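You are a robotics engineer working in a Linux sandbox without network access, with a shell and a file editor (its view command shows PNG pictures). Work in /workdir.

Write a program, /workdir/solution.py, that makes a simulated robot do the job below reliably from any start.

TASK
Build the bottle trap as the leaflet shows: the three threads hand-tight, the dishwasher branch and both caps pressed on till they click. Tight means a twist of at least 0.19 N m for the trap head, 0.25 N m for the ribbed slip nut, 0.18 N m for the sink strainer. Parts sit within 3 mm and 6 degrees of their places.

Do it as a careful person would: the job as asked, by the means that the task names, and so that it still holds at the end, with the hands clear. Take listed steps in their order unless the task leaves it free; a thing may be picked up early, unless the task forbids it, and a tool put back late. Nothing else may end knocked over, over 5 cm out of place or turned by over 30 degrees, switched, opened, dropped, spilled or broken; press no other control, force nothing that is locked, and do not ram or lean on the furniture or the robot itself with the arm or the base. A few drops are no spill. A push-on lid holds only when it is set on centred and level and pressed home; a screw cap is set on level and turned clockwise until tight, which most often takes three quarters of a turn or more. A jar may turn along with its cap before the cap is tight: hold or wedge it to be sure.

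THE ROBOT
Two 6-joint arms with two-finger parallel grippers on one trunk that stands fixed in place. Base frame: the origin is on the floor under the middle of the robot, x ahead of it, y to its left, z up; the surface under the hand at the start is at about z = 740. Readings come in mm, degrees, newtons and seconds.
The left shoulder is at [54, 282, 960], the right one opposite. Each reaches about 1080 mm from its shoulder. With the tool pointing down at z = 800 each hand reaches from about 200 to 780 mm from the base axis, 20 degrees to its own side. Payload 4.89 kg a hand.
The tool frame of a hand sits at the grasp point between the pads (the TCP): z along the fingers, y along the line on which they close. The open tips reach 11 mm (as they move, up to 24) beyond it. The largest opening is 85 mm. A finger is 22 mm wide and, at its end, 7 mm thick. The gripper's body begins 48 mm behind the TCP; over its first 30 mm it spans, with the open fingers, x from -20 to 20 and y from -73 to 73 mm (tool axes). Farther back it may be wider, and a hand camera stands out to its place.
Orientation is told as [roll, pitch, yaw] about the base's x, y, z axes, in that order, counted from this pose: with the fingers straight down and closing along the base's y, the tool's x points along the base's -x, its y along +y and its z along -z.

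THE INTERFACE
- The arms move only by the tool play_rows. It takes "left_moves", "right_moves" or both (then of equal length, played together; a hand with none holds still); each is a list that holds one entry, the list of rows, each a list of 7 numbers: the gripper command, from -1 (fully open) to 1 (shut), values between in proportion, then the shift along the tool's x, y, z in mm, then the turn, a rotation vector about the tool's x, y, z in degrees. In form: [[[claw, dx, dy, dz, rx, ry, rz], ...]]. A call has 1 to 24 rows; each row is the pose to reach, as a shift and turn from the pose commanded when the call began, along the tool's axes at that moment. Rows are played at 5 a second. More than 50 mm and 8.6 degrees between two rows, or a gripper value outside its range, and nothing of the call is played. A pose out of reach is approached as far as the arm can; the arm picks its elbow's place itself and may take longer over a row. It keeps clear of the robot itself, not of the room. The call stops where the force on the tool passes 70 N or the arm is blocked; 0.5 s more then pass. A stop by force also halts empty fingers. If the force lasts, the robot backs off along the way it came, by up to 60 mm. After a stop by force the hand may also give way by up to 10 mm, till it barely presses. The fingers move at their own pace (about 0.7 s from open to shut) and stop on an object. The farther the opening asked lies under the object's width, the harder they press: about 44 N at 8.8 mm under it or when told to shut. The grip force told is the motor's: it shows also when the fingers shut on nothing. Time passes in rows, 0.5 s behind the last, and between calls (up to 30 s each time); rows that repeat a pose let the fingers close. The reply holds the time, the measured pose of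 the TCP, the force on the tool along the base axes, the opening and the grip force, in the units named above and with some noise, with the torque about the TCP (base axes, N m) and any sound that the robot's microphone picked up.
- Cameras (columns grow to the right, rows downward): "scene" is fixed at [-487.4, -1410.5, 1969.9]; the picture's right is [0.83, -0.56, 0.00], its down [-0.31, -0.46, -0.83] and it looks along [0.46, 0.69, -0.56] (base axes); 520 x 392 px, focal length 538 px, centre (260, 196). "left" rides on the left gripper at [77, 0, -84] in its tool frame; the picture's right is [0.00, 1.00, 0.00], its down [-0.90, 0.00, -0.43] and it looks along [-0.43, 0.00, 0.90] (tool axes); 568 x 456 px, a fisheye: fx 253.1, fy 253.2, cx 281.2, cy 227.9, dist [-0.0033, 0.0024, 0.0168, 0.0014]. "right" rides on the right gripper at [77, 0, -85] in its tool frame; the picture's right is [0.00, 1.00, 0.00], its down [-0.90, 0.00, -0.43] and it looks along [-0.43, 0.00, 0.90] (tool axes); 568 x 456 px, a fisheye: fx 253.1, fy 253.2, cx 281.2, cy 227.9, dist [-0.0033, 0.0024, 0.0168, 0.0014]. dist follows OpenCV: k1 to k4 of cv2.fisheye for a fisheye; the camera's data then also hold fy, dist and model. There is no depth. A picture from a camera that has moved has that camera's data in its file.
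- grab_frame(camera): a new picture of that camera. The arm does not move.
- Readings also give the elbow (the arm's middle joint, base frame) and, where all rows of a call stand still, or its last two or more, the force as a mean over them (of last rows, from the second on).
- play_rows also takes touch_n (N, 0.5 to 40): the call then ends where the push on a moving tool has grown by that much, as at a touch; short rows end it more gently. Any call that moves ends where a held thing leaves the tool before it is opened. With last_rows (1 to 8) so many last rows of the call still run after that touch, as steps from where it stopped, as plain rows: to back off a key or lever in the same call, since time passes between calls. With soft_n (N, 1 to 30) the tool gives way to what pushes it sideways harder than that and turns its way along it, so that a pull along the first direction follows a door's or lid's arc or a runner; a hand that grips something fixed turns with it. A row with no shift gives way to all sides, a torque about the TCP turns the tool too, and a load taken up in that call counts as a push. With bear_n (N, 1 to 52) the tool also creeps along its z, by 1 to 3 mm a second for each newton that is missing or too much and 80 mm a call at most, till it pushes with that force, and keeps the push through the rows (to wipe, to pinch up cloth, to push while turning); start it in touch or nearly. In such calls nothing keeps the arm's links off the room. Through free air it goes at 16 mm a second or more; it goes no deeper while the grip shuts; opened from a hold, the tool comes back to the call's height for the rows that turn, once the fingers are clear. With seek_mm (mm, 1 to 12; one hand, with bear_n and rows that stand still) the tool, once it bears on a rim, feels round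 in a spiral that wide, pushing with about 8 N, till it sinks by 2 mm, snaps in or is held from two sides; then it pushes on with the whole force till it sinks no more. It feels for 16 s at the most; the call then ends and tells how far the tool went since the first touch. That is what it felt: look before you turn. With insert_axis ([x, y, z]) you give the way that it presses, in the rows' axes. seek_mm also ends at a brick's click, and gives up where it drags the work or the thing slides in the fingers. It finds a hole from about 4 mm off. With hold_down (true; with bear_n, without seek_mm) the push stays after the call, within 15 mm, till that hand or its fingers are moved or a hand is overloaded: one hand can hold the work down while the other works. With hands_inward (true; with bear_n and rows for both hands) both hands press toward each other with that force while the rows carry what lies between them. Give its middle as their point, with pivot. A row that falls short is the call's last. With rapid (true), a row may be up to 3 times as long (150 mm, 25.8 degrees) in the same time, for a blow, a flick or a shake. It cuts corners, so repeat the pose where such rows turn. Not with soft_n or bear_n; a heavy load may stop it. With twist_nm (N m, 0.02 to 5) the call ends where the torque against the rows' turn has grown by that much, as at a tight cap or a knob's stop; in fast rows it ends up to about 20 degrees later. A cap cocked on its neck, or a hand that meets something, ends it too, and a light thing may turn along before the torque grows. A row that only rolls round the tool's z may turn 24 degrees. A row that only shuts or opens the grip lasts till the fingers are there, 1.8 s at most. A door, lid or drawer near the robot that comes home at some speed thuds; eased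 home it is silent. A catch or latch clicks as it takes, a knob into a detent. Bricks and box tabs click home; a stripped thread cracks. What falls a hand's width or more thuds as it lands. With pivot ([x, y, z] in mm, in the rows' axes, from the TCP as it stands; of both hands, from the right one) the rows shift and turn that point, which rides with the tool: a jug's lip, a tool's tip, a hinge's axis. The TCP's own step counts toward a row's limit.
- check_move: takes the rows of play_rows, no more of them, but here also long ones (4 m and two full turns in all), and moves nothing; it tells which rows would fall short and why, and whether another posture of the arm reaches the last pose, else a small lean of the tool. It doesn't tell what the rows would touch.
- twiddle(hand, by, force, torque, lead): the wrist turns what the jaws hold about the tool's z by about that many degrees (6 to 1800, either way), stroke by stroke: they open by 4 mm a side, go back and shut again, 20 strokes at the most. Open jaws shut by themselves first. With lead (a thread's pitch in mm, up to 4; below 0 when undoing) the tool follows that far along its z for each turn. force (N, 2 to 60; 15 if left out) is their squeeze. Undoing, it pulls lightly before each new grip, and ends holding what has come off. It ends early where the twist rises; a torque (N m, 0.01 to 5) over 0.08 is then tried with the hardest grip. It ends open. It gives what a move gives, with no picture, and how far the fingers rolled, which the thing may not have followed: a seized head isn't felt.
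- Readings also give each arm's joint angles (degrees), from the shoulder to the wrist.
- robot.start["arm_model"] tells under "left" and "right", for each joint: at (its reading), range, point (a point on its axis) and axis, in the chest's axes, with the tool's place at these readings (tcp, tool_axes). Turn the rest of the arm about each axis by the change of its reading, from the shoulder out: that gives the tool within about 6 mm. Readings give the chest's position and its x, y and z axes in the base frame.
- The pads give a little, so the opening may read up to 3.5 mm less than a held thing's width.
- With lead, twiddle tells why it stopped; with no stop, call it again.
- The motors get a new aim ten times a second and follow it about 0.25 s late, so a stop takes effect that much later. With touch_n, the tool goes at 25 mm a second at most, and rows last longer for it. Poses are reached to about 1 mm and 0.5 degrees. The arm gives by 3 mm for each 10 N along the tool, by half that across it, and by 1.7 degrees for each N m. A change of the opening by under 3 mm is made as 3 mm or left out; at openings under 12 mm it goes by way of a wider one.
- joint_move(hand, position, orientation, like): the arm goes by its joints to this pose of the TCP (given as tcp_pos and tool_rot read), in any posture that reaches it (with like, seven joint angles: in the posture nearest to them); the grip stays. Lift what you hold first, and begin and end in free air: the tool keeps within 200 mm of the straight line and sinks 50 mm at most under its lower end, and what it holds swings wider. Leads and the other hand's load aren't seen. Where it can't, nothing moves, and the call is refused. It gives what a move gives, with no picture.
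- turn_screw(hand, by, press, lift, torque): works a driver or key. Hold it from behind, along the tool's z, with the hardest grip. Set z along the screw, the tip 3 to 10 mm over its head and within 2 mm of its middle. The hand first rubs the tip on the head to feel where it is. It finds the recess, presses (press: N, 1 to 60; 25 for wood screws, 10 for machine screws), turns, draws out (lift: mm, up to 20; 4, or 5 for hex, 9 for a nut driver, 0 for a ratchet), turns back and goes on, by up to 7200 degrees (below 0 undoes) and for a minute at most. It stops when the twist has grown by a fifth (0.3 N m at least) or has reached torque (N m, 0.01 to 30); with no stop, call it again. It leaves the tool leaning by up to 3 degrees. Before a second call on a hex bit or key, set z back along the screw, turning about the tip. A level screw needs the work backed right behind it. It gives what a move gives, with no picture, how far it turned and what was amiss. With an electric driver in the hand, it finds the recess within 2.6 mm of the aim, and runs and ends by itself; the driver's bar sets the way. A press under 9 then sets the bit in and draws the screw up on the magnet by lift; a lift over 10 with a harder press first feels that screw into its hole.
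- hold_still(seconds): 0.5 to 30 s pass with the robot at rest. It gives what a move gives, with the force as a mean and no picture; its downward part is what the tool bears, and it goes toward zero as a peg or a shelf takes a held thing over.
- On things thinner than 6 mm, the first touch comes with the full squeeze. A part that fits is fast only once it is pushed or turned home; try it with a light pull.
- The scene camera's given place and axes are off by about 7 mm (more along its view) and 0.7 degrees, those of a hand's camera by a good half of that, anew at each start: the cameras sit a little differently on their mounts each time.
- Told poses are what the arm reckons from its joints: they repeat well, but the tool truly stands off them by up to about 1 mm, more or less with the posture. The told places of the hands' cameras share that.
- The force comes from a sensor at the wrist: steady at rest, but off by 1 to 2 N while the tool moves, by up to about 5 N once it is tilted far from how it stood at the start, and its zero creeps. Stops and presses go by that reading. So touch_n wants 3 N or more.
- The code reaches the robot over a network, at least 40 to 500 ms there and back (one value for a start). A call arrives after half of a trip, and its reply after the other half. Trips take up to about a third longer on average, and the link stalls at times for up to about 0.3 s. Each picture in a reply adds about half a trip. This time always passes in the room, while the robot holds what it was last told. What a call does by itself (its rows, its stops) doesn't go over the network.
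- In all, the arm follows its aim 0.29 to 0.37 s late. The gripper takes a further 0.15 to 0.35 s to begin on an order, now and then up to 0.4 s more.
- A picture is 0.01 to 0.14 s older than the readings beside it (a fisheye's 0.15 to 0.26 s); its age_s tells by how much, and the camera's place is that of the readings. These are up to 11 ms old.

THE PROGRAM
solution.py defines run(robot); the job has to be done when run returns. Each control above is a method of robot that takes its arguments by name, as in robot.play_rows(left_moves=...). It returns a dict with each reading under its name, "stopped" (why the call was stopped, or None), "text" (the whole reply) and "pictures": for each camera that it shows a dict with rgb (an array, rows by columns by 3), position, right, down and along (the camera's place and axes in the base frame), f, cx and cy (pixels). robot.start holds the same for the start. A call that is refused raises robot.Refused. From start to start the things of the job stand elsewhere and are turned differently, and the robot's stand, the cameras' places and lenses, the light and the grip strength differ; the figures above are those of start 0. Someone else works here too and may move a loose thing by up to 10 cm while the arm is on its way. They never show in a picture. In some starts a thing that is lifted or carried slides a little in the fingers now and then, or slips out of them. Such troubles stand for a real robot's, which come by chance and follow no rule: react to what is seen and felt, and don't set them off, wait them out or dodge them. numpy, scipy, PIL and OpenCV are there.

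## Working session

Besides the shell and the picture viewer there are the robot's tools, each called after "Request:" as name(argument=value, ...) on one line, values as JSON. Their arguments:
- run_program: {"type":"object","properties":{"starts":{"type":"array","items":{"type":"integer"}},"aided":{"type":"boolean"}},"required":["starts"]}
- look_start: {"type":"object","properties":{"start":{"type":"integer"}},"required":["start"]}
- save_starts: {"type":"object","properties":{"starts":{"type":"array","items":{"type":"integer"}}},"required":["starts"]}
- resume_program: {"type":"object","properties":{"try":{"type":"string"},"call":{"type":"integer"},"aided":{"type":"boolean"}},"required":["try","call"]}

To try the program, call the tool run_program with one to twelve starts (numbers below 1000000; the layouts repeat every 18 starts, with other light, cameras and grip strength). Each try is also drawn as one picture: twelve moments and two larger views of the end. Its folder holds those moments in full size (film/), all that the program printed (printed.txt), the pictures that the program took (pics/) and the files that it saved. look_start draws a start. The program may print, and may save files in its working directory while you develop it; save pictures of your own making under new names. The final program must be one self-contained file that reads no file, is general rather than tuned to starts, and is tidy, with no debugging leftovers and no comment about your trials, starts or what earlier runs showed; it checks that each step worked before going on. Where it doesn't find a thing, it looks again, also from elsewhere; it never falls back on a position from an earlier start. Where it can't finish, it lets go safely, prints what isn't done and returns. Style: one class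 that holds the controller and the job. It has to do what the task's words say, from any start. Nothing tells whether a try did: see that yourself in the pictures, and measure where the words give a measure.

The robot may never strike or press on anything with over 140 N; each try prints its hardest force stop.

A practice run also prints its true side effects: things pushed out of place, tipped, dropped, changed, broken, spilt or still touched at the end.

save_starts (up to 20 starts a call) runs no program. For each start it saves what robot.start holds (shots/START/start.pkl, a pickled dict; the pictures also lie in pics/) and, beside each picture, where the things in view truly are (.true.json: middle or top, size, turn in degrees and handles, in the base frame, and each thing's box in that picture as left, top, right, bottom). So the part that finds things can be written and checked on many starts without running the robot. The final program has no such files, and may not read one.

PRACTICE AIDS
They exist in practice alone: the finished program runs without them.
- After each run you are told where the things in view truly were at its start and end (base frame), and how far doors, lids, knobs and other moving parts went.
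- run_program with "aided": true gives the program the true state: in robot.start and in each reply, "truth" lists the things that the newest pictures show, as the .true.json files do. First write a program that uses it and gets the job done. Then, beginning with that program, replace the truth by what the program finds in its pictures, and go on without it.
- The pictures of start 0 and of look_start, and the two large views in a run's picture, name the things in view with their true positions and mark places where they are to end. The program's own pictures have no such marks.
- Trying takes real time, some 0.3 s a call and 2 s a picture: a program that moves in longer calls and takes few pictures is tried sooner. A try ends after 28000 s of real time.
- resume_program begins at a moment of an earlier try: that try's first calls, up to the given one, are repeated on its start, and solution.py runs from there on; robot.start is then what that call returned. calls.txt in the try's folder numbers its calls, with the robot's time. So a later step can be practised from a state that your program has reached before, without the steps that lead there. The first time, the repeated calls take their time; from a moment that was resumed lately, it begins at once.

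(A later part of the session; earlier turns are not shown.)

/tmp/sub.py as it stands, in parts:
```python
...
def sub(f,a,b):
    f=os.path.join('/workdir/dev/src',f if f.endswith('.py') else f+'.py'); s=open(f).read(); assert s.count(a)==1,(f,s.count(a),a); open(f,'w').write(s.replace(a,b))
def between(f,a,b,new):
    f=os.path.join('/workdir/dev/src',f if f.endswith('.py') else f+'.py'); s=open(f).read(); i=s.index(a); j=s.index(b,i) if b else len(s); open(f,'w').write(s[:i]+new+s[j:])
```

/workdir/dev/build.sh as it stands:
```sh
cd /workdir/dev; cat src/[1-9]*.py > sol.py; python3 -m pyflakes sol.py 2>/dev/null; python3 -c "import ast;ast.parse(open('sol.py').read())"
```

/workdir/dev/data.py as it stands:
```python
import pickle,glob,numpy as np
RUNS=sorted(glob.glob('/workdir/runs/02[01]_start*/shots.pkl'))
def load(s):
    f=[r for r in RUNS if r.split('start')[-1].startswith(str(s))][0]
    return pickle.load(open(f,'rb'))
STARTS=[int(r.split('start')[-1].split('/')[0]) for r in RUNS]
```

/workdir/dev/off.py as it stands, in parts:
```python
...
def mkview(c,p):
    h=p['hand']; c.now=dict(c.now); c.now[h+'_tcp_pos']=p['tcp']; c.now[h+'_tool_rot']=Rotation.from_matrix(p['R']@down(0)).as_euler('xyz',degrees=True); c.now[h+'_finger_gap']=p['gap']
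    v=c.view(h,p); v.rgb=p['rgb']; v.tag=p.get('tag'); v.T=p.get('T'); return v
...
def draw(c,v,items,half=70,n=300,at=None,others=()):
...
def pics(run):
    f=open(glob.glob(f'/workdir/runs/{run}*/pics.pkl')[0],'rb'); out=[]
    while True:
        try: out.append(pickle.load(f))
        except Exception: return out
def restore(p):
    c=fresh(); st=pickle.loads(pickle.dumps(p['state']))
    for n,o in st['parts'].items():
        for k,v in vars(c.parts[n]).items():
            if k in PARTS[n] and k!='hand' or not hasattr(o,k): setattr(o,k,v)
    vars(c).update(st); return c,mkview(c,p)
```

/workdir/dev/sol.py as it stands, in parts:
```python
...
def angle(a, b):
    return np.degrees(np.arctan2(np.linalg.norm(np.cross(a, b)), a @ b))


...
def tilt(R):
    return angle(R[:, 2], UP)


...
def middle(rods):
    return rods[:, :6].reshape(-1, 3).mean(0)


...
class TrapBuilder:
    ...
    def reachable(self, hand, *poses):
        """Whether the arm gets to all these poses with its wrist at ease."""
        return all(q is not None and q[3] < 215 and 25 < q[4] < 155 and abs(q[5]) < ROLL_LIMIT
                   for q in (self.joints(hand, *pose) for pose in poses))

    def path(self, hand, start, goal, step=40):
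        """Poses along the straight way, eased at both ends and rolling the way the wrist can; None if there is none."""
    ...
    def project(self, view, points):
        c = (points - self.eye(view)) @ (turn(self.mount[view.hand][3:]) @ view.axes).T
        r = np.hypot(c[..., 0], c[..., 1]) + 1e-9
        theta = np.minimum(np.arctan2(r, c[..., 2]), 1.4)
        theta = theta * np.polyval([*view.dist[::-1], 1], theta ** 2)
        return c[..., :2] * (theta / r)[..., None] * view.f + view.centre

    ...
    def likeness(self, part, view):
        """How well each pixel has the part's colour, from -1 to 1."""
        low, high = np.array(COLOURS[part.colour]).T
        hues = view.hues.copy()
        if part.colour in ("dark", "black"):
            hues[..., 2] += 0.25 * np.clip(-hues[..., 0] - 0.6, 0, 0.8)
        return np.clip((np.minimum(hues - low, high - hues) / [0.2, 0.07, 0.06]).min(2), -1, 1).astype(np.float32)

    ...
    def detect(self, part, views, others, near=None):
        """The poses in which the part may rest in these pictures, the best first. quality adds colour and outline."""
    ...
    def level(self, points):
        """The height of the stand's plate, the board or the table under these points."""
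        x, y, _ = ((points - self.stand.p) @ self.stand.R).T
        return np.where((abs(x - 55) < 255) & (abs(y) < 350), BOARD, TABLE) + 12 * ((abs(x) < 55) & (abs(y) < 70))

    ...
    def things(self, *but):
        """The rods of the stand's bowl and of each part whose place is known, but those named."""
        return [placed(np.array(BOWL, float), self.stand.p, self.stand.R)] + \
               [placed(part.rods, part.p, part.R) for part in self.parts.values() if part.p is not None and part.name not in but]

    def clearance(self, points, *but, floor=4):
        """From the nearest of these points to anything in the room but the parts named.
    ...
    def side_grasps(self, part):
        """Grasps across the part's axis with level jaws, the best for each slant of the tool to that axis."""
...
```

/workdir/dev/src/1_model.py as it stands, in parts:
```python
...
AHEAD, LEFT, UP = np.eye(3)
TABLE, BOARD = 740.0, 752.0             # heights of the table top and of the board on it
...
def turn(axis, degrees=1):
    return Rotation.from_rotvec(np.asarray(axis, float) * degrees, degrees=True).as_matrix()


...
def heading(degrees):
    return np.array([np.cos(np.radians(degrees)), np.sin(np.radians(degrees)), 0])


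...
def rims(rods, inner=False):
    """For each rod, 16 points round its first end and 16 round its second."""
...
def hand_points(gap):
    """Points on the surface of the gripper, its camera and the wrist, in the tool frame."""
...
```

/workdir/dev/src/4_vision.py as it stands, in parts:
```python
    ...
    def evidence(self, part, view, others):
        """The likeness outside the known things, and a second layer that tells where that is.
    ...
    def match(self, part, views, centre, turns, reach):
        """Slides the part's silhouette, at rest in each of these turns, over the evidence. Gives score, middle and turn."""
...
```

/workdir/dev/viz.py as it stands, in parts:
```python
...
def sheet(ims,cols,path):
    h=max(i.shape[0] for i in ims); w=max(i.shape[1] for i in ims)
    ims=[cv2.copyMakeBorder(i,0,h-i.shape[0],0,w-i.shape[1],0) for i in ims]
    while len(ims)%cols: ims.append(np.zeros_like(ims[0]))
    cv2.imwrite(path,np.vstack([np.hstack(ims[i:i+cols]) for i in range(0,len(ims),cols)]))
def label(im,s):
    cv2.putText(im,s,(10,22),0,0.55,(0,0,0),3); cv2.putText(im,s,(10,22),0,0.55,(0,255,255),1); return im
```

```bash
cd /workdir && awk '/^== /{p=($0~/spigot/)} p' runs/030_start233/log.txt | cut -c1-200 | head -60; cat runs/030_start233/printed.txt | head -20; cat dev/wrap.py
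```

```text
== spigot cap call 634 pic 98 t=1248.6
!! Stopped: the spigot cap is not to be found.
!! Not done: spigot cap, strainer gasket, sink strainer, strainer insert.
end 722 1419.4 cpu 112
The vent float: it slipped out of the fingers.
The dip tube: it slipped out of the fingers.
The dip tube: it slipped out of the fingers.
Stopped: the spigot cap is not to be found.
Not done: spigot cap, strainer gasket, sink strainer, strainer insert.
"""dev wrapper: logs truth next to the estimates, keeps pictures and state"""
import os,pickle,time,traceback,copy,numpy as np,sys
import sol
from sol import *
LOG=open('log.txt','w')
def log(*a): print(*a,file=LOG,flush=True)
sol.print=lambda *a:(log('!!',*a),print(*a))
def f(v,n=1): return ','.join(f'{x:.{n}f}' for x in np.ravel(v))
class Spy:
    def __init__(s,r): s.r=r; s.start=r.start; s.Refused=r.Refused; s.n=0; s.T={}
    def __getattr__(s,k):
        def call(**a):
            o=getattr(s.r,k)(**a); s.n+=1; s.T.update({t['name']:t for t in o.get('truth') or []})
            if o.get('stopped') and 'as much as was asked' not in o['stopped'] and 'torque grew' not in o['stopped']: log('   STOP',s.n,o['stopped'][:150])
            if 'heard' in o.get('text','') and 'snap' not in o['text']: log('   HEARD',s.n,o['text'].partition('heard')[2][:30].split('\n')[0])
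            return o
        return call
class Dev(TrapBuilder):
    def __init__(s,robot):
        if 'arm_model' not in robot.start: robot.start['arm_model']=pickle.load(open('/workdir/shots/0/start.pkl','rb'))['arm_model']
        super().__init__(Spy(robot)); s.pics=open('pics.pkl','wb'); s.k=0; s.tag=''
    def view(s,hand,picture):
        v=super().view(hand,picture); v.k=s.k; s.k+=1
        fr=[x.name for x in traceback.extract_stack()[-7:-2]]
        pickle.dump(dict(picture,hand=hand,tcp=v.tcp,R=v.R,gap=s.now[hand+'_finger_gap'],T=dict(s.robot.T),tag=s.tag,where=fr,n=s.robot.n,state=s.state()),s.pics); s.pics.flush(); return v
    def state(s): return copy.deepcopy({k:getattr(s,k) for k in('aim','gap','held','mount','wood','parts','stand')})
    def err(s,part,p=None,R=None):
        t=s.robot.T.get(part.name); p,R=(part.p,part.R) if p is None else (p,R)
        if p is None: return 'none'
        q=rims(part.rods).reshape(-1,3); c=p+R@(q.max(0)+q.min(0))/2
        if not t: return f"c={f(c-at_height(s.stand.p,0),0)} t{tilt(R):.0f} y{bearing(R[:,0]):.0f}"
        return f"err={f(c-t['centre'])} t{tilt(R):.0f}/{t['tilt']}"+(f" y{bearing(R[:,0]):.1f}/{t['yaw']}" if part.aim is not None else '')
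    def survey(s):
        super().survey(); log('survey',s.robot.n,'S',f(s.stand.p),f'{bearing(s.stand.R[:,0]):.1f}',*[f(m) for m in s.mount.values()],'missing',[n for n,p in s.parts.items() if p.p is None])
    def persist(s,part,*a):
        s.tag=part.name; pickle.dump(s.state(),open(f'state_{s.robot.n}.pkl','wb')); log(f'== {part.name} call {s.robot.n} pic {s.k} t={s.now["time_s"]}'); return super().persist(part,*a)
    def locate(s,part):
        v=super().locate(part); log(f'  located q={s.q} {s.err(part)}'); return v
    def detect(s,*a,**k):
        o=super().detect(*a,**k); s.q=f'{o[0].score:.2f}+{o[0].support:.2f}' if o else '-'; return o
    def fit(s,*a,**k):
        o=super().fit(*a,**k); s.sup=getattr(s,'sup',[])[-4:]+[o.support]; return o
    def pinch(s,h): r=super().pinch(h); log(f'   pinch {s.gap[h]:.2f} {r:.2f}'); return r
    def tint(s,*a): s.tn=super().tint(*a); return s.tn
    def close_on(s,part,g):
        try: super().close_on(part,g)
        finally: h=part.hand; log(f"  grip room={g.room:.0f} slant={angle(g.R[:,2],-UP):.0f} w={g.width:.1f} g={s.now[h+'_finger_gap']}/{s.now[h+'_finger_force']} F={f(s.force(h))}")
    def line_up(s,part):
        h=s.held[part.hand]; p0=h.p; q0=s.seat(part)[0]; r=q0; p,R=s.pose(part.hand)
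        try: r=super().line_up(part); return r
        finally:
            t=s.robot.T.get(part.name); q=rims(part.rods).reshape(-1,3)
            tr=f" true d={f((t['centre']-p)@R-p0-h.grasp.R.T@(q.max(0)+q.min(0))/2,0)} t{t['tilt']}" if t else ''
            log(f"  lineup held d={f(h.p-p0)} tilt={angle(h.R[:,2],-UP):.1f}{tr} seat d={f((r-q0)[:2])} sup={f(s.sup[-4:],2)} tint={getattr(s,'tn',9):.2f}")
    def follow(s,hand,poses,**o):
        r=super().follow(hand,poses,**o)
        if o.get('touch_n')==3.5: log(f"  lowered z={s.base_height(hand):.1f} want {s.held[hand].part.heights[1]} {'touch' if r else 'free'} F={f(s.force(hand))} {s.sounds[:8].strip()}")
        return r
    def roll(s,hand,deg,rate,**o):
        a=s.wrist_roll(hand); r=super().roll(hand,deg,rate,**o)
        if o:
            s.tot=getattr(s,'tot',0)+s.wrist_roll(hand)-a
            if r or rate<2: log(f"  stroke {s.wrist_roll(hand)-a:.0f} tot {s.tot:.0f} {'stop' if r else ''} Mz={s.now[hand+'_moment'][2]} z={s.base_height(hand):.1f}")
        return r
    def screw(s,part): s.tot=0; super().screw(part)
    def push_home(s,hand,limit,d):
        r=super().push_home(hand,limit,d); log(f"  push {r} {'snap' in s.sounds} tips={s.pose(hand)[0][2]-tip(s.now[hand+'_finger_gap'])-BOARD:.1f}"); return r
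    def put_down(s,hand,place):
        part=s.held[hand].part; super().put_down(hand,place); log('  put down',part.name,f(place.p-s.stand.p,0),f'lean {tilt(place.R):.0f} dz={part.p[2]-place.p[2]:.1f}')
    def inspect(s,part):
        r=super().inspect(part); b=s.best; t=s.robot.T.get(part.name,{})
        log(f"  inspect {r[1]} d={f(b.p-s.seat(part)[0])} t={tilt(b.R):.1f} sup={b.support:.2f} tint={b.tint:.2f} {s.err(part)} {t.get('foot_top_z','')}"); return r
def mx(*a,**k):
    o=max(*a,**k)
    if isinstance(o,Record) and hasattr(o,'tint'): Dev.best=o
    return o
sol.max=mx
def run(robot):
    c=Dev(robot)
    try: c.build()
    except Exception: log(traceback.format_exc()); raise
    log('end',c.robot.n,c.now['time_s'],'cpu',round(time.process_time()))
def resumed(robot,path):
    c=Dev(robot); st=pickle.load(open('/workdir/runs/'+path,'rb'))
    for n,o in st['parts'].items():
        for k,v in vars(c.parts[n]).items():
            if k in PARTS[n] and k!='hand' or not hasattr(o,k): setattr(o,k,v)
    vars(c).update(st); return c
```

```bash
cd /workdir && cat dev/src/4_vision.py
```

```text
    # ---------------------------------------------------------------- seeing

    def snap(self, hand):
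        self.stay(hand)
        return self.view(hand, self.robot.grab_frame(camera=hand)["pictures"][hand])

    def view(self, hand, picture):
        """A picture made ready: which pixels show the room, its tones for finding edges and its hues for finding parts."""
        tcp, R = self.pose(hand)
        view = Record(hand=hand, tcp=tcp, R=R, position=np.array(picture["position"]), dist=list(picture["dist"]),
                      axes=np.array([picture["right"], picture["down"], picture["along"]]),
                      f=np.array([picture["f"], picture["fy"]]), centre=np.array([picture["cx"], picture["cy"]]))
        rgb = cv2.GaussianBlur(picture["rgb"].astype(np.float32), (0, 0), 0.6) + 8
        height, width = rgb.shape[:2]
        free = cv2.circle(np.zeros((height, width), np.uint8), (width // 2, height // 2), 280, 1, -1)
        paint(free, self.project(view, finger_corners(self.now[hand + "_finger_gap"]) @ R.T + tcp), 0)
        view.free = cv2.erode(free, np.ones((5, 5)), borderValue=0)
        view.wood = np.median(rgb[height // 8:height // 2, width // 4:-width // 4].reshape(-1, 3), 0)
        rgb /= self.wood.get(hand, view.wood)
        view.tones = rgb @ np.array([[0.33, -1.2, 1.5], [0.34, -1.2, -1.5], [0.33, 2.4, 0]], np.float32)
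        view.hues = np.log(rgb) @ np.array([[1 / 3, 1, -0.5], [1 / 3, -1, -0.5], [1 / 3, 0, 1]], np.float32)
        background = cv2.medianBlur(np.clip(view.hues[..., 2] * 400 + 128, 68, 140).astype(np.uint8), 61)
        view.hues[..., 2] -= background / np.float32(400) - 0.32
        return view

    def eye(self, view):
        return view.position + self.mount[view.hand][:3] @ view.axes

    def project(self, view, points):
        c = (points - self.eye(view)) @ (turn(self.mount[view.hand][3:]) @ view.axes).T
        r = np.hypot(c[..., 0], c[..., 1]) + 1e-9
        theta = np.minimum(np.arctan2(r, c[..., 2]), 1.4)
        theta = theta * np.polyval([*view.dist[::-1], 1], theta ** 2)
        return c[..., :2] * (theta / r)[..., None] * view.f + view.centre

    def sample(self, view, image, grid):
        return cv2.remap(image, self.project(view, grid).astype(np.float32), None, cv2.INTER_LINEAR)

    def visible(self, view, points, rods):
        pixel = np.clip(self.project(view, points).round().astype(int), 0, np.array(view.free.shape[::-1]) - 1)
        return (view.free[pixel[:, 1], pixel[:, 0]] > 0) & ~hidden(points, self.eye(view), rods)

    def edges(self, view, rods, others, reach, shift):
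        """Pairs points of the outline with edges within reach pixels, after a common shift of up to shift pixels."""
        points, tangents = outline(rods, self.eye(view))
        seen = self.visible(view, points, np.vstack([rods, *others]))
        if seen.sum() < 8:
            return None
        points, pixel = points[seen], self.project(view, points[seen])
        normal = unit(self.project(view, points + 0.1 * tangents[seen]) - pixel)[:, ::-1] * [1, -1]
        span = np.ceil(1.5 * shift + 2.5 * reach + 1)
        steps = np.arange(-span, span + 0.1, 0.5)
        lines = cv2.remap(view.tones, (pixel[:, None] + steps[:, None] * normal[:, None]).astype(np.float32), None,
                          cv2.INTER_CUBIC, borderMode=cv2.BORDER_REPLICATE)
        slope = np.linalg.norm(np.gradient(lines, 0.5, axis=1), axis=2)
        slope = slope / (slope + 0.08)
        rows = np.arange(len(points))
        shifts = normal @ np.mgrid[-shift:shift + 0.1, -shift:shift + 0.1].reshape(2, -1)
        ridge = slope - cv2.blur(slope, (13, 1))
        expected = shifts[:, ridge[rows[:, None], np.round(2 * (shifts + span)).astype(int)].sum(0).argmax()]
        peak = (slope[:, 1:-1] >= slope[:, :-2]) & (slope[:, 1:-1] > slope[:, 2:])
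        k = 1 + (slope[:, 1:-1] * peak * np.exp(-0.5 * ((steps[1:-1] - expected[:, None]) / reach) ** 2)).argmax(1)
        a, b, c = slope[rows, k - 1], slope[rows, k], slope[rows, k + 1]
        offset = steps[k] + np.clip(0.25 * (a - c) / (a - 2 * b + c - 1e-9), -0.25, 0.25)
        weight = np.clip((b - 0.15) / 0.4, 0, 1) * np.exp(-0.5 * ((offset - expected) / (1.5 * reach)) ** 2)
        return Record(view=view, points=points, normal=normal, target=(pixel * normal).sum(1) + offset, weight=weight,
                      support=weight * (abs(offset) < 1))

    def fit(self, part, p, R, views, spread, others=(), shift=4, axes=np.eye(3), mount=None):
        """Fits a part's outline to the pictures. spread tells how far its place (mm) and its turn (degrees) may be off,
        along these axes. With mount, that hand's camera is corrected too. support is the share of outline seen."""
        mid = middle(part.rods)
        centre, R0 = p + R @ mid, R
        x, scale = (np.r_[np.zeros(6), self.mount[mount]], np.r_[spread, 4, 4, 4, 0.5, 0.5, 0.5]) if mount else \
            (np.zeros(6), np.array(spread))

        def misses(x):
            if mount:
                self.mount[mount] = x[6:]
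            Q = turn(x[3:6]) @ R0
            e = np.concatenate([np.sqrt(m.weight) * ((self.project(m.view, m.local @ Q.T + centre + x[:3]) * m.normal).sum(1)
                                                     - m.target) for m in matches])
            return np.r_[e / (1 + (e / (0.7 * reach)) ** 2) ** 0.25, 1.5 * np.r_[x[:3] @ axes, x[3:6] @ axes, x[6:]] / scale]

        for i, reach in enumerate((2, 2, 1.5, 1, 1) if mount else (2, 1.5, 1, 1)):
            matches = [m for m in (self.edges(v, placed(part.rods, p, R), others, reach, shift * (i == 0)) for v in views) if m]
            if not matches:
                return Record(p=p, R=R, support=0)
            for m in matches:
                m.local = (m.points - p) @ R - mid
            for _ in range(2):
                e = misses(x)
                slopes = np.array([(misses(x + 1e-3 * u) - e) / 1e-3 for u in np.eye(len(x))]).T
                x = x - np.linalg.lstsq(slopes, e, rcond=None)[0]
            misses(x)
            R = turn(x[3:6]) @ R0
            p = centre + x[:3] - R @ mid
        return Record(p=p, R=R, support=np.concatenate([m.support for m in matches]).mean())

    def likeness(self, part, view):
        """How well each pixel has the part's colour, from -1 to 1."""
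        low, high = np.array(COLOURS[part.colour]).T
        hues = view.hues.copy()
        if part.colour in ("dark", "black"):
            hues[..., 2] += 0.25 * np.clip(-hues[..., 0] - 0.6, 0, 0.8)
        return np.clip((np.minimum(hues - low, high - hues) / [0.2, 0.07, 0.06]).min(2), -1, 1).astype(np.float32)

    def region(self, view, corners):
        """The pixels within a flat piece of the fixture."""
        corners = self.stand.p + np.array(corners) @ self.stand.R.T
        border = np.concatenate([np.linspace(a, b, 20) for a, b in zip(np.roll(corners, 1, 0), corners)])
        return cv2.fillPoly(np.zeros_like(view.free), [self.project(view, border).round().astype(np.int32)], 1) > 0

    def evidence(self, part, view, others):
        """The likeness outside the known things, and a second layer that tells where that is.
        On the stand's plate only what differs from the plate counts."""
        likeness, seen = self.likeness(part, view), view.free.copy()
        for rods in others:
            paint(seen, self.project(view, rims(rods)), 0)
        seen[self.region(view, LEAFLET) | self.region(view, OFF_TABLE)] = 0
        plate = self.region(view, np.array(PLATE) * [1.03, 1.03, 1]) & (seen > 0)
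        if plate.any():
            change = (view.hues[plate] - np.median(view.hues[plate], 0)) / [0.4, 0.15, 0.25]
            change = change[:, 0] if part.colour == "pale" else np.linalg.norm(change, axis=1)
            likeness[plate] = np.minimum(likeness[plate], np.clip(2 * change - 2, -0.5, 1))
        return np.dstack([np.where(seen, likeness, np.minimum(likeness, 0) * view.free), seen]).astype(np.float32)

    def match(self, part, views, centre, turns, reach):
        """Slides the part's silhouette, at rest in each of these turns, over the evidence. Gives score, middle and turn."""
        mid = middle(part.rods)
        shapes = [placed(part.rods, -R @ mid, R) for R in turns]
        ground = self.level(centre + rims(shapes[0])).min() if part.ring and tilt(turns[0]) > 1 else self.level(centre)
        centre = at_height(centre, ground - lowest(shapes[0]) + 8 * self.on_peg(part, centre))
        standing_tall = shapes[0][0, 5] > 60
        top = np.array([0, 0, shapes[0][0, 5] - 15]) * standing_tall
        cell = np.clip(np.linalg.norm(rims(shapes[0]), axis=2).max() / 16, 1, 3) if not standing_tall else 2
        n, scores = int(reach / cell), 0
        for view, evidence in views:
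            eye, plane = self.eye(view), centre + top

            def flat(rods, inner=False):
                points = rims(rods, inner) + centre
                points = eye + (points - eye) * (plane[2] - eye[2]) / np.minimum(points[..., 2:] - eye[2], -30)
                return (points - plane)[..., 1::-1] / cell

            m = int(max(abs(flat(rods)).max() for rods in shapes) + 4)
            steps = np.arange(-m - n, m + n + 1) * cell
            image = self.sample(view, evidence[..., 0], plane + np.dstack(np.broadcast_arrays(steps[:, None], steps, 0)))
            layers = []
            for rods in shapes:
                body = np.zeros((2 * m + 1, 2 * m + 1), np.float32)
                paint(body, flat(rods) + m, 1)
                band = cv2.dilate(body, np.ones((5, 5))) - body
                if standing_tall:       # lower down it mirrors the board's colour
                    body[:] = 0
                    paint(body, flat(np.array([post(rods[0, 6], top[2] - 15, top[2] + 15)])) + m, 1)
                elif len(rods) == 1 and 1 < rods[0, 5] < 15:
                    paint(body, flat(rods, inner=True)[:, 16:] + m, 0)
                layers.append(cv2.matchTemplate(image, body / body.sum() - band / band.sum(), cv2.TM_CCORR) / 2)
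            scores = scores + np.array(layers) / len(views)
        i, j, k = np.unravel_index(scores.argmax(), scores.shape)
        return scores.max(), centre + [(j - n) * cell, (k - n) * cell, 0], turns[i]

    def seeds(self, part, views, near):
        """Places on the table that show the part's colour, for a ring all round them, the likeliest first."""
        grid = self.stand.p + np.dstack(np.broadcast_arrays(np.arange(-230, 220, 4.0)[:, None], np.arange(-600, 540, 4.0), 0))
        heat, radii = 0, 4 * np.hypot(*np.mgrid[-8:9, -8:9])
        wall = abs(radii - part.rods[0, 6] + 4) < 5
        kernel = 2 * wall / wall.sum() - ~wall / (~wall).sum()
        for z in (4, 12) if part.ring else (12, 35, 150)[:2 + (part.rods[0, 5] > 100)]:
            total = sum(self.sample(view, evidence, grid + z * UP) * np.exp(-(apart(grid, view.position) / 300) ** 2)[..., None]
                        for view, evidence in views)
            share = total[..., 0] / (total[..., 1] + 0.3)
            heat = np.maximum(heat, cv2.filter2D(np.maximum(share, 0), -1, kernel) if part.ring else
                              cv2.GaussianBlur(np.maximum(share, 0), (0, 0), min(part.rods[:, 6].max() / 8, 3)))
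        peaks = (heat == maximum_filter(heat, 13)) & (heat > 0.08) & (near is None or apart(grid, near) < 150)
        return list(grid[peaks][np.argsort(-heat[peaks])[:12]]) + ([] if near is None else [near])

    def propped(self, part, pose, views, others):
        """The part leaning on a step or on something beside it, if there is any and that fits clearly better."""
        mid, best = middle(part.rods), pose
        centre, reach = pose.p + pose.R @ mid, np.linalg.norm(rims(part.rods) - mid, axis=2).max()
        around = at_height(centre, BOARD + 8) + reach * np.array([heading(way) for way in range(0, 360, 20)])
        if np.ptp(self.level(around)) > 0 or self.clearance(around, part.name, floor=99) < 3:
            for way in range(0, 360, 60):
                R = turn(heading(way), 22) @ pose.R
                leaning = self.fit(part, centre - R @ mid, R, views, [5, 5, 6, 12, 12, 12], others, shift=3)
                if leaning.support > max(best.support, pose.support + 0.08):
                    best = leaning
        return best

    def detect(self, part, views, others, near=None):
        """The poses in which the part may rest in these pictures, the best first. quality adds colour and outline."""
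        views = [(view, self.evidence(part, view, others)) for view in views]
        mid, rough, found = middle(part.rods), [], []
        for seed in self.seeds(part, views, near):
            best = sorted(views, key=lambda v: apart(v[0].position, seed)
                          - 500 * self.sample(*v, seed[None, None] + 20 * UP)[0, 0, 1])[:3]
            for lean, roll in [(0, 0)] + part.rests:
                yaws = range(0, 180 if lean == 90 else 360, 20) if part.aim is not None or lean % 180 else [0]
                turns = [turn(UP, yaw) @ turn(LEFT, lean) @ turn(UP, roll) for yaw in yaws]
                score, centre, R = self.match(part, best, seed, turns, 15 + abs(part.rods[:, :6]).max() / 2.5)
                if not any(apart(centre, r[1]) < 6 and r[2][2, 2] == R[2, 2] and np.trace(r[2].T @ R) > 2.7 for r in rough):
                    rough.append((score, centre, R, best, len(yaws) > 1))
        for _, centre, R, best, turning in sorted(rough, key=lambda r: -r[0])[:6]:
            for fan in (6, 2):
                score, centre, R = self.match(part, best, centre, [turn(UP, fan * k) @ R for k in range(-2 * turning, 2 * turning + 1)], 12)
            give = 8 if 1 < tilt(R) < 179 else 0.01
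            pose = self.fit(part, centre - R @ mid, R, [view for view, _ in best], [9, 9, 3, give, give, 8], others, shift=3)
            if pose.support < 0.55 and score > 0.25 and len(found) < 3:
                pose = self.propped(part, pose, [view for view, _ in best], others)
            pose.score, pose.quality = score, score + pose.support
            found.append(pose)
        return sorted(found, key=lambda pose: -pose.quality)
```

```bash
cd /workdir && cat > /tmp/t1.py <<'E'
import sys; sys.path.insert(0,"/workdir/dev")
from off import *
P=pics('030_start233'); ims=[]
for k in list(range(96,110)):
    p=P[k]; c,v=restore(p); part=c.parts['spigot cap']
    print(k,p['hand'],p['where'][-3:],np.round(p['tcp']),None if part.p is None else np.round(part.p),p['T'].get('spigot cap',{}).get('centre'))
    t=p['T']['spigot cap']
    q=c.project(v,np.array(t['centre'],float)); im=v.rgb[...,::-1].copy(); cv2.circle(im,tuple(np.clip(q,-999,999).astype(int).tolist()),25,(0,0,255),1); ims.append(label(cv2.resize(im,None,fx=.7,fy=.7),str(k)))
print(P[97]['T']['spigot cap'])
sheet(ims[2:14],4,'/tmp/a.png')
E
cat dev/viz.py | head -30; OMP_NUM_THREADS=1 python /tmp/t1.py; grep survey runs/030_start233/log.txt
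```

```text
import numpy as np, cv2, pickle
def proj(p,X):
    X=np.asarray(X,float); A=np.array([p['right'],p['down'],p['along']])
    c=(X-p['position'])@A.T
    r=np.hypot(c[...,0],c[...,1])+1e-12; th=np.arctan2(r,c[...,2]); k=p['dist']; t2=th*th
    td=th*(1+t2*(k[0]+t2*(k[1]+t2*(k[2]+t2*k[3]))))
    return np.stack([p['f']*td*c[...,0]/r+p['cx'],p['fy']*td*c[...,1]/r+p['cy']],-1)
def crop(p,t,half=50,n=440,grid=True):
    t=np.array(t,float); v=t-p['position']; v/=np.linalg.norm(v)
    r=-np.array(p['right']); r=r-v*(r@v); r/=np.linalg.norm(r); d=np.cross(v,r)
    a=np.linspace(-half,half,n)
    X=t+a[None,:,None]*r+a[:,None,None]*d
    uv=proj(p,X).astype(np.float32)
    im=cv2.remap(p['rgb'],uv[...,0],uv[...,1],cv2.INTER_CUBIC)[...,::-1].copy()
    def P(X):
        X=np.asarray(X,float)-p['position']; D=np.linalg.norm(t-p['position']); s=D/(X@v)
        return np.stack([(X@r)*s,(X@d)*s],-1)/half*(n-1)/2+(n-1)/2
    if grid:
        for k in range(-int(half//10),int(half//10)+1):
            u=int(round((k*10/half+1)*(n-1)/2)); cv2.line(im,(u,0),(u,6),(0,0,255),1); cv2.line(im,(0,u),(6,u),(0,0,255),1)
    return im,P
def sheet(ims,cols,path):
    h=max(i.shape[0] for i in ims); w=max(i.shape[1] for i in ims)
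    ims=[cv2.copyMakeBorder(i,0,h-i.shape[0],0,w-i.shape[1],0) for i in ims]
    while len(ims)%cols: ims.append(np.zeros_like(ims[0]))
    cv2.imwrite(path,np.vstack([np.hstack(ims[i:i+cols]) for i in range(0,len(ims),cols)]))
def label(im,s):
    cv2.putText(im,s,(10,22),0,0.55,(0,0,0),3); cv2.putText(im,s,(10,22),0,0.55,(0,255,255),1); return im
96 left ['inspect', 'inspect', 'look_at'] [ 736.  128. 1028.] [ 536. -184.  752.] [536.0, -183.0, 762.0]
97 left ['inspect', 'inspect', 'look_at'] [ 755.  161. 1027.] [ 536. -184.  752.] [536.0, -183.0, 762.0]
98 left ['locate', 'locate', 'look_at'] [ 539. -182.  819.] [ 536. -184.  752.] [536.0, -183.0, 762.0]
99 left ['locate', 'locate', 'look_at'] [ 537. -186.  819.] [ 536. -184.  752.] [536.0, -183.0, 762.0]
100 left ['locate', 'search', 'sweep'] [ 756.  290. 1010.] None [536.0, -183.0, 762.0]
101 left ['locate', 'search', 'sweep'] [ 756.  450. 1011.] None [536.0, -183.0, 762.0]
102 left ['locate', 'search', 'sweep'] [ 755.  611. 1010.] None [536.0, -183.0, 762.0]
103 right ['locate', 'search', 'sweep'] [ 755.   11. 1010.] None [536.0, -183.0, 762.0]
104 right ['locate', 'search', 'sweep'] [ 756. -150. 1010.] None [536.0, -183.0, 762.0]
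105 right ['locate', 'search', 'sweep'] [ 755. -310. 1010.] None [536.0, -183.0, 762.0]
106 left ['locate', 'locate', 'look_at'] [ 534. -184.  818.] [ 536. -184.  752.] [536.0, -183.0, 762.0]
107 left ['locate', 'locate', 'look_at'] [ 538. -186.  819.] [ 536. -184.  752.] [536.0, -183.0, 762.0]
108 left ['locate', 'search', 'sweep'] [ 695.  220. 1010.] None [536.0, -183.0, 762.0]
109 left ['locate', 'search', 'sweep'] [ 696.  380. 1010.] None [536.0, -183.0, 762.0]
{'name': 'spigot cap', 'centre': [536.0, -183.0, 762.0], 'size': [25.0, 25.0, 20.0], 'yaw': -155.0, 'tilt': 0, 'foot_top_z': [752.0, 772.0]}
survey 52 S 735.8,150.3,752.0 0.2 4.6,-2.2,-0.2,-0.3,-0.3,-0.1 -0.1,-2.9,0.9,0.2,-0.3,-0.2 missing []
```

```bash
cd /workdir && cat > /tmp/t1.py <<'E'
import sys; sys.path.insert(0,"/workdir/dev")
from off import *
P=pics('030_start233'); ims=[]
for a in (98,106):
    c,v=restore(P[a]); v2=mkview(c,P[a+1]); part=c.parts['spigot cap']
    centre_=part.p+part.R@middle(part.rods)
    found=c.detect(part,[v,v2],c.things(part.name),near=centre_)
    for o in found[:4]: print(np.round(o.p),round(tilt(o.R)),round(o.score,2),round(o.support,2))
    for w in (v,v2):
        ims.append(cv2.resize(w.rgb[...,::-1],(374,300)))
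        ims.append(draw(c,w,[(part,found[0].p,found[0].R)],half=40))
        ims.append(cv2.cvtColor(cv2.resize(((c.likeness(part,w)+1)*127).astype(np.uint8),(374,300)),cv2.COLOR_GRAY2BGR))
        print(w.wood,c.wood['left'])
sheet(ims,6,'/tmp/a.png')
E
OMP_NUM_THREADS=1 python /tmp/t1.py
```

```text
[ 537. -183.  734.] 0 0.42 0.38
[ 544. -190.  753.] 90 0.47 0.31
[ 674. -153.  762.] 92 0.1 0.27
[ 646. -126.  752.] 0 0.07 0.04
[216.83423 184.41873 149.98637] [191.86288 166.116   133.87689]
[186.01526 157.81865 129.45468] [191.86288 166.116   133.87689]
[ 536. -176.  751.] 17 0.42 0.35
[ 538. -188.  756.] 82 0.45 0.31
[ 671. -132.  755.] 0 0.08 0.26
[ 673. -144.  765.] 93 0.08 0.22
[100.50879   83.80653   69.790985] [191.86288 166.116   133.87689]
[204.02046 169.44833 136.3464 ] [191.86288 166.116   133.87689]
```

View /tmp/a.png

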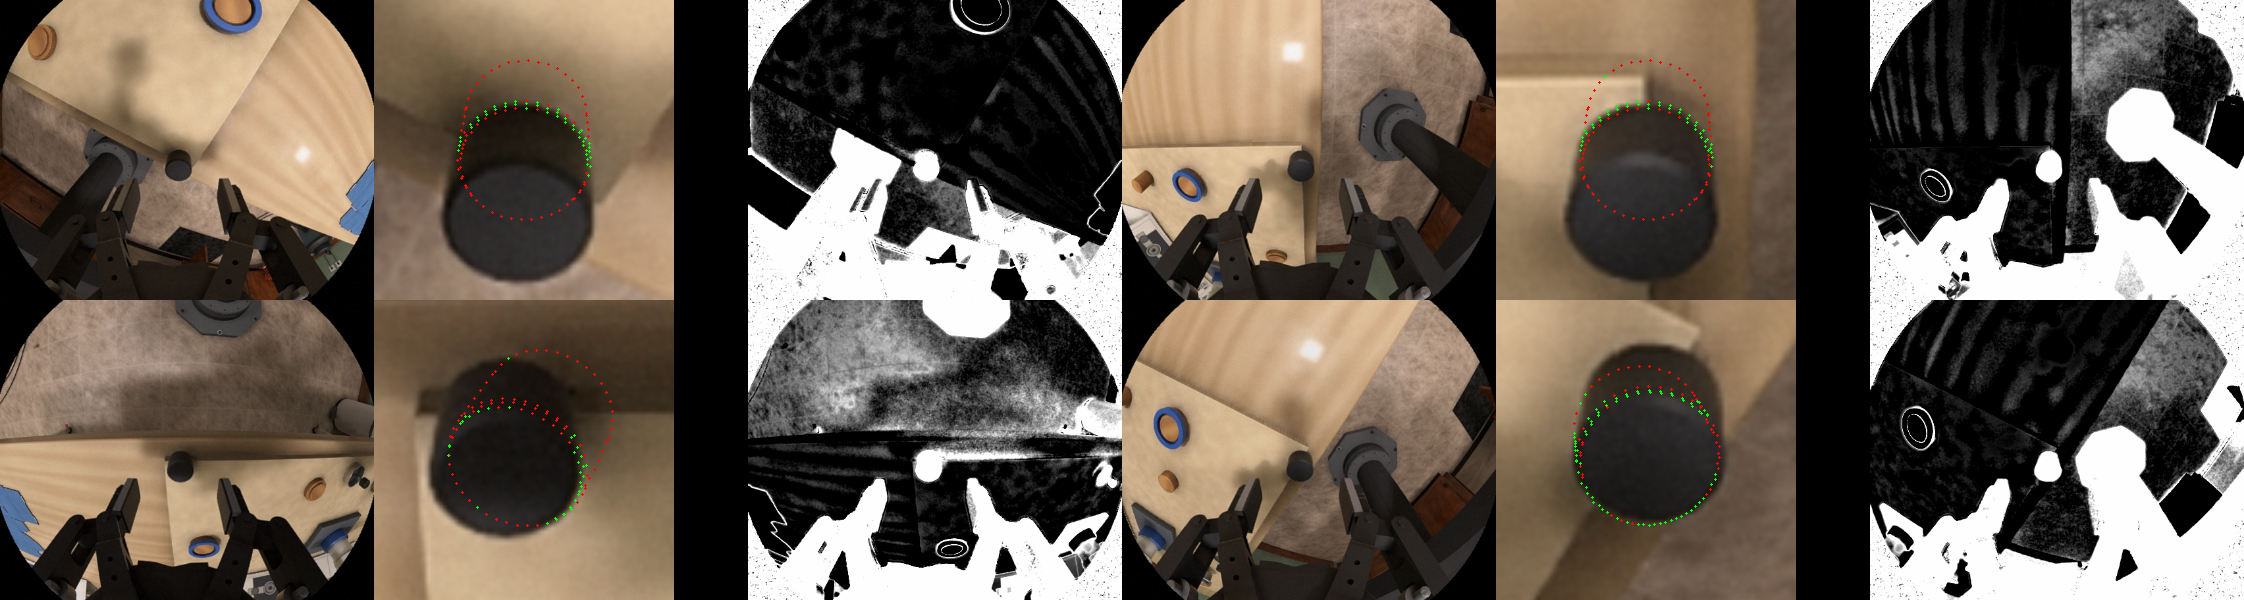

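```bash
cd /workdir && cat > /tmp/e.py <<'E'
import sys; sys.path.insert(0,'/tmp'); from sub import *
sub('4_vision','''    def match(self, part, views, centre, turns, reach):
        """Slides the part's silhouette, at rest in each of these turns, over the evidence. Gives score, middle and turn."""''','''    def match(self, part, views, centre, ground, turns, reach):
        """Slides the part's silhouette, resting on the ground in each of these turns, over the evidence.
        Gives the best score, middle and turn."""''')
sub('4_vision','''        ground = self.level(centre + rims(shapes[0])).min() if part.ring and tilt(turns[0]) > 1 else self.level(centre)
''','')
between('4_vision','            for lean, roll in [(0, 0)] + part.rests:','            give = 8 if','''            levels = set(self.level(seed + 22 * np.array([heading(way) for way in range(0, 360, 45)])))
            for (lean, roll), ground in product([(0, 0)] + part.rests, levels):
                yaws = range(0, 180 if lean == 90 else 360, 20) if part.aim is not None or lean % 180 else [0]
                turns = [turn(UP, yaw) @ turn(LEFT, lean) @ turn(UP, roll) for yaw in yaws]
                score, centre, R = self.match(part, best, seed, ground, turns, 15 + abs(part.rods[:, :6]).max() / 2.5)
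                if not any(np.linalg.norm(centre - r[1]) < 6 and r[2][2, 2] == R[2, 2] and np.trace(r[2].T @ R) > 2.7 for r in rough):
                    rough.append((score, centre, R, ground, best, len(yaws) > 1))
        for _, centre, R, ground, best, turning in sorted(rough, key=lambda r: -r[0])[:8]:
            for fan in (6, 2):
                turns = [turn(UP, fan * k) @ R for k in range(-2 * turning, 2 * turning + 1)]
                score, centre, R = self.match(part, best, centre, ground, turns, 12)
''')
E
cat /tmp/sub.py; python /tmp/e.py; head -30 dev/src/1_model.py; tail -25 dev/src/4_vision.py; grep -n "self.match" dev/src/*.py
```

```text
import os
def sub(f,a,b):
    f=os.path.join('/workdir/dev/src',f if f.endswith('.py') else f+'.py'); s=open(f).read(); assert s.count(a)==1,(f,s.count(a),a); open(f,'w').write(s.replace(a,b))
def between(f,a,b,new):
    f=os.path.join('/workdir/dev/src',f if f.endswith('.py') else f+'.py'); s=open(f).read(); i=s.index(a); j=s.index(b,i) if b else len(s); open(f,'w').write(s[:i]+new+s[j:])
"""Builds the bottle trap on its stand, with two arms and their hand cameras.

Lengths are in mm, angles in degrees, forces in N. A pose is a position p and a rotation matrix R in the base frame.
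Every part is modelled as a few rods (cylinders, some with a bore), with the origin in the middle of its lower end.
Parts are found by colour and shape; their poses come from fitting the rods' outlines to the edges in the pictures.
"""
from types import SimpleNamespace as Record

import cv2
import numpy as np
from scipy.ndimage import maximum_filter
from scipy.spatial.transform import Rotation

AHEAD, LEFT, UP = np.eye(3)
TABLE, BOARD = 740.0, 752.0             # heights of the table top and of the board on it
CAMERA = np.array([77.0, 0.0, -84.0])   # a hand camera's place in its tool frame
ROLL_LIMIT = 165                        # of the last wrist joint
SIDES = {"left": 1, "right": -1}
OTHER = {"left": "right", "right": "left"}


def unit(v):
    return v / (np.linalg.norm(v, axis=-1, keepdims=True) + 1e-12)


def turn(axis, degrees=1):
    return Rotation.from_rotvec(np.asarray(axis, float) * degrees, degrees=True).as_matrix()


def rotvec(R):
        """The poses in which the part may rest in these pictures, the best first. quality adds colour and outline."""
        views = [(view, self.evidence(part, view, others)) for view in views]
        mid, rough, found = middle(part.rods), [], []
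        for seed in self.seeds(part, views, near):
            best = sorted(views, key=lambda v: apart(v[0].position, seed)
                          - 500 * self.sample(*v, seed[None, None] + 20 * UP)[0, 0, 1])[:3]
            levels = set(self.level(seed + 22 * np.array([heading(way) for way in range(0, 360, 45)])))
            for (lean, roll), ground in product([(0, 0)] + part.rests, levels):
                yaws = range(0, 180 if lean == 90 else 360, 20) if part.aim is not None or lean % 180 else [0]
                turns = [turn(UP, yaw) @ turn(LEFT, lean) @ turn(UP, roll) for yaw in yaws]
                score, centre, R = self.match(part, best, seed, ground, turns, 15 + abs(part.rods[:, :6]).max() / 2.5)
                if not any(np.linalg.norm(centre - r[1]) < 6 and r[2][2, 2] == R[2, 2] and np.trace(r[2].T @ R) > 2.7 for r in rough):
                    rough.append((score, centre, R, ground, best, len(yaws) > 1))
        for _, centre, R, ground, best, turning in sorted(rough, key=lambda r: -r[0])[:8]:
            for fan in (6, 2):
                turns = [turn(UP, fan * k) @ R for k in range(-2 * turning, 2 * turning + 1)]
                score, centre, R = self.match(part, best, centre, ground, turns, 12)
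            give = 8 if 1 < tilt(R) < 179 else 0.01
            pose = self.fit(part, centre - R @ mid, R, [view for view, _ in best], [9, 9, 3, give, give, 8], others, shift=3)
            if pose.support < 0.55 and score > 0.25 and len(found) < 3:
                pose = self.propped(part, pose, [view for view, _ in best], others)
            pose.score, pose.quality = score, score + pose.support
            found.append(pose)
        return sorted(found, key=lambda pose: -pose.quality)

dev/src/4_vision.py:203:                score, centre, R = self.match(part, best, seed, ground, turns, 15 + abs(part.rods[:, :6]).max() / 2.5)
dev/src/4_vision.py:209:                score, centre, R = self.match(part, best, centre, ground, turns, 12)
```

```bash
cd /workdir && python - <<'E'
import sys; sys.path.insert(0,'/tmp'); from sub import *
sub('1_model','from types import SimpleNamespace','from itertools import product\nfrom types import SimpleNamespace')
E
sh dev/build.sh; OMP_NUM_THREADS=1 python /tmp/t1.py | head -12; awk '/^== /{p=($0~/head/)} p' runs/030_start224/log.txt | cut -c1-200 | head -8
cat > /tmp/t2.py <<'E'
import sys; sys.path.insert(0,"/workdir/dev")
from off import *
P=pics('030_start224')
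p=P[-1]; c,v=restore(p); part=c.parts['trap head']
for n,q in c.parts.items(): print(n, None if q.p is None else (np.round(q.p-c.stand.p),round(tilt(q.R))))
print(c.stand.p,part.hand,part.fitter,np.round(part.R,2))
t=time.time(); G=sorted(c.side_grasps(part),key=lambda g:-g.merit); print(len(G),time.time()-t)
for g in G: print(round(angle(g.R[:,2],-UP)),round(g.room),round(g.merit),np.round(g.p),g.width,np.round((part.R@g.R)[:,2],2))
cv2.imwrite('/tmp/a.png',np.hstack([P[-1]['rgb'],P[-2]['rgb']])[...,::-1])
E
OMP_NUM_THREADS=1 python /tmp/t2.py
```

```text
[ 537. -183.  754.] 0 0.62 0.64
[ 539. -192.  764.] 93 0.58 0.37
[ 537. -183.  734.] 0 0.42 0.38
[ 544. -190.  753.] 90 0.47 0.31
[216.83423 184.41873 149.98637] [191.86288 166.116   133.87689]
[186.01526 157.81865 129.45468] [191.86288 166.116   133.87689]
[ 537. -183.  753.] 0 0.57 0.54
[ 543. -191.  764.] 92 0.57 0.35
[ 538. -188.  756.] 82 0.45 0.31
[ 536. -177.  743.] 0 0.42 0.26
[100.50879   83.80653   69.790985] [191.86288 166.116   133.87689]
[204.02046 169.44833 136.3464 ] [191.86288 166.116   133.87689]
== trap head call 127 pic 26 t=265.6
  located q=0.71+0.69 err=-0.2,-0.3,0.8 t95/96 y138.7/138.0
!! The trap head: there is no room to take it.
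  located q=0.75+0.69 err=-0.2,-0.3,1.0 t95/96 y138.6/138.0
!! The trap head: there is no room to take it.
  located q=0.73+0.73 err=-0.1,-0.4,1.0 t96/96 y138.7/138.0
!! The trap head: there is no room to take it.
  located q=0.82+0.74 err=0.0,-0.7,0.8 t95/96 y138.8/138.0
catch cup (array([ 0.,  1., 22.]), 0)
bowl seal (array([-1., -0., 78.]), 0)
trap head (array([-32., 150.,  32.]), 95)
vent float (array([ 57., 194.,   0.]), 0)
vent cap (array([-123.,  323.,    1.]), 0)
dip tube (array([-148., -386.,  -12.]), 0)
slip washer (array([-150., -140.,    8.]), 0)
ribbed slip nut (array([-176., -230.,   -1.]), 0)
dishwasher branch (array([ -87., -172.,   -0.]), 0)
spigot cap (array([ -79., -379.,  -10.]), 0)
strainer gasket (array([ -51., -300.,    8.]), 0)
sink strainer (array([-111.,  -50.,   -1.]), 0)
strainer insert (array([  49., -220.,   -2.]), 0)
[635.66979848  49.4091917  752.01854771] left left [[-0.74 -0.04  0.67]
 [ 0.65  0.16  0.74]
 [-0.13  0.99 -0.09]]
0 1.0345203876495361
```

View /tmp/a.png

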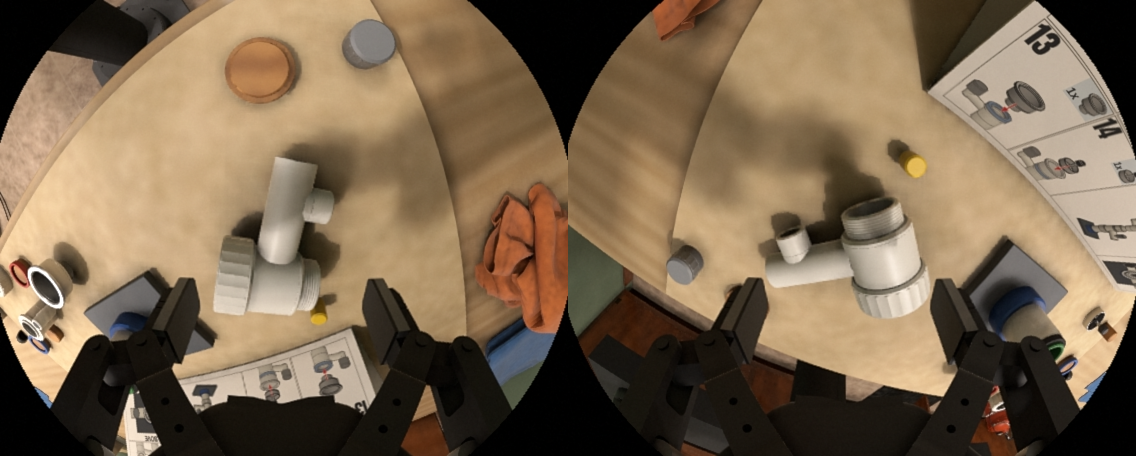

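```bash
cd /workdir && sed -n '/^def hand_points/,/^def [a-z_]*(/p;/^def tip/,/^$/p;/^def finger_corners/,/^$/p' dev/src/1_model.py; cat > /tmp/t2.py <<'E'
import sys; sys.path.insert(0,"/workdir/dev")
from off import *
P=pics('030_start224')
p=P[-1]; c,v=restore(p); part=c.parts['trap head']
orig=c.grasp_room
def gr(part,g,p,R):
    r=orig(part,g,p,R); q,Q=p+R@g.p,R@g.R
    pts=hand_points(g.opening)@Q.T+q
    print(round(angle(g.R[:,2],-UP)),np.round(g.p),g.width,np.round(Q[:,2],2),np.round(Q[:,0],2),'room',round(r,1),c.reachable(part.hand,(q,Q),(q-45*Q[:,2],Q)),round(c.clearance(pts,part.name,floor=6),1),round(pts[:,2].min()-BOARD)); return r
c.grasp_room=gr
list(c.side_grasps(part))
E
OMP_NUM_THREADS=1 python /tmp/t2.py > /tmp/o.txt; wc -l /tmp/o.txt; awk 'NR%4==0' /tmp/o.txt | head -50
```

```text
def tip(gap):
    """How far the fingertips reach beyond the TCP at this opening."""
    return np.sqrt(57.15 ** 2 - (gap / 2 - 5) ** 2) - 32.3

def finger_corners(gap):
    """Corners of the pads, the links and the palm in the tool frame, as the hand's own camera sees them."""
    h, t = gap / 2, tip(gap)
    pads = [[[x, s * y, z] for x in (-11, 11) for y, z in ((h, t), (h + 7, t), (h, t - 38), (h + 14, t - 38))]
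            for s in (-1, 1)]
    links = [[[x, s * y, z] for x in (-20, 20) for y, z in ((h, t - 36), (h + 16, t - 36), (4, -75), (h / 3 + 58, -62))]
             for s in (-1, 1)]
    return np.array(pads + links + [[[x, y, z] for x in (-38, 38) for y in (-45, 45) for z in (-70, -90)]], float)

def hand_points(gap):
    """Points on the surface of the gripper, its camera and the wrist, in the tool frame."""
    h, t = gap / 2, tip(gap)
    pads = [[x, s * y, t - z] for s in (-1, 1) for x in (-11, 0, 11) for z in (0, 12, 24, 36)
            for y in (h, h + 7 + z / 5)]
    links = [[x, s * y, z] for s in (-1, 1) for x in (-20, 0, 20)
             for y, z in ((h, t - 38), (h + 16, t - 38), (h * 2 / 3 + 37, -40), (h / 3 + 58, -62), (h / 2, -45), (0, -48))]
    body = [[x, y, z] for z in (-72, -95, -120) for x, y in ((-57, -20), (-57, 20), (-38, -45), (-38, 45), (0, -45), (0, 45),
                                                             (38, -45), (38, 45), (-57, 0), (45, 0))]
    camera = [[x, y, z] for x in (62, 84, 105) for y in (-15, 15) for z in (-76, -97, -118)]
    wrist = [42 * heading(w) + z * UP for w in range(0, 360, 45) for z in range(-140, -291, -30)]
    return np.array(pads + links + body + camera + wrist, float)


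def paint(image, shapes, value):
38 /tmp/o.txt
100 [-1.  9. 72.] 40.8 [ 0.05  0.06 -1.  ] [0.67 0.74 0.08] room 0.3 True 0.3 12
90 [-1.  9. 74.] 40.8 [-0.06 -0.07 -1.  ] [ 0.67  0.74 -0.09] room 1.1 True 1.1 12
70 [-2. 17. 80.] 40.8 [-0.29 -0.32 -0.9 ] [ 0.6   0.67 -0.43] room 3.3 True 3.3 17
40 [-2. 11. 84.] 40.8 [-0.55 -0.61 -0.57] [ 0.38  0.42 -0.82] room -2.0 True -2.0 -8
30 [-1.  7. 85.] 40.8 [-0.61 -0.68 -0.42] [-0.28 -0.31  0.91] room -2.5 True -2.2 9
40 [-2. 11. 84.] 40.8 [-0.55 -0.61 -0.57] [-0.38 -0.42  0.82] room 0.7 True 0.7 14
80 [-2. 17. 77.] 40.8 [-0.18 -0.2  -0.96] [-0.65 -0.72  0.26] room 2.2 True 2.2 19
90 [-2. 18. 74.] 40.8 [-0.06 -0.07 -1.  ] [-0.67 -0.74  0.09] room 1.4 True 1.4 21
100 [-2. 17. 70.] 40.8 [ 0.05  0.06 -1.  ] [-0.67 -0.74 -0.08] room 1.0 True 1.0 21
```

```bash
cd /workdir && awk '/^== /{p=($0~/branch/)} p' runs/030_start225/log.txt | cut -c1-200 | head -8; sed -i "s/030_start224/030_start225/; s/trap head/dishwasher branch/" /tmp/t2.py; cat >> /tmp/t2.py <<'E'
print(part.hand,np.round(part.p-c.stand.p),np.round(part.R,2))
cv2.imwrite('/tmp/a.png',np.hstack([P[-1]['rgb'],P[-2]['rgb']])[...,::-1])
E
OMP_NUM_THREADS=1 python /tmp/t2.py > /tmp/o.txt; wc -l /tmp/o.txt; awk 'NR%6==0' /tmp/o.txt | head -40; tail -3 /tmp/o.txt
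```

```text
== dishwasher branch call 432 pic 68 t=847.0
  located q=0.67+0.75 err=0.5,0.9,0.3 t0/0 y89.8/-90.0
  grip room=20 slant=0 w=47.8 g=48.1/29.1 F=-1.1,0.3,0.1
  lineup held d=-0.4,0.3,0.0 tilt=0.0 true d=1,0,0 t0 seat d=0.5,-0.3 sup=0.77,0.72,0.75,0.78 tint=0.42
  lowered z=172.1 want 173.2 touch F=0.2,-0.6,0.8 
  push False False tips=205.0
  push True False tips=215.5
   STOP 488 stopped in row 7 (right hand): the held thing left the tool; the commanded pose is now the measured one
5 /tmp/o.txt
left [ 47. 116.  22.] [[-0.55  0.    0.83]
 [-0.82 -0.19 -0.54]
 [ 0.15 -0.98  0.1 ]]
```

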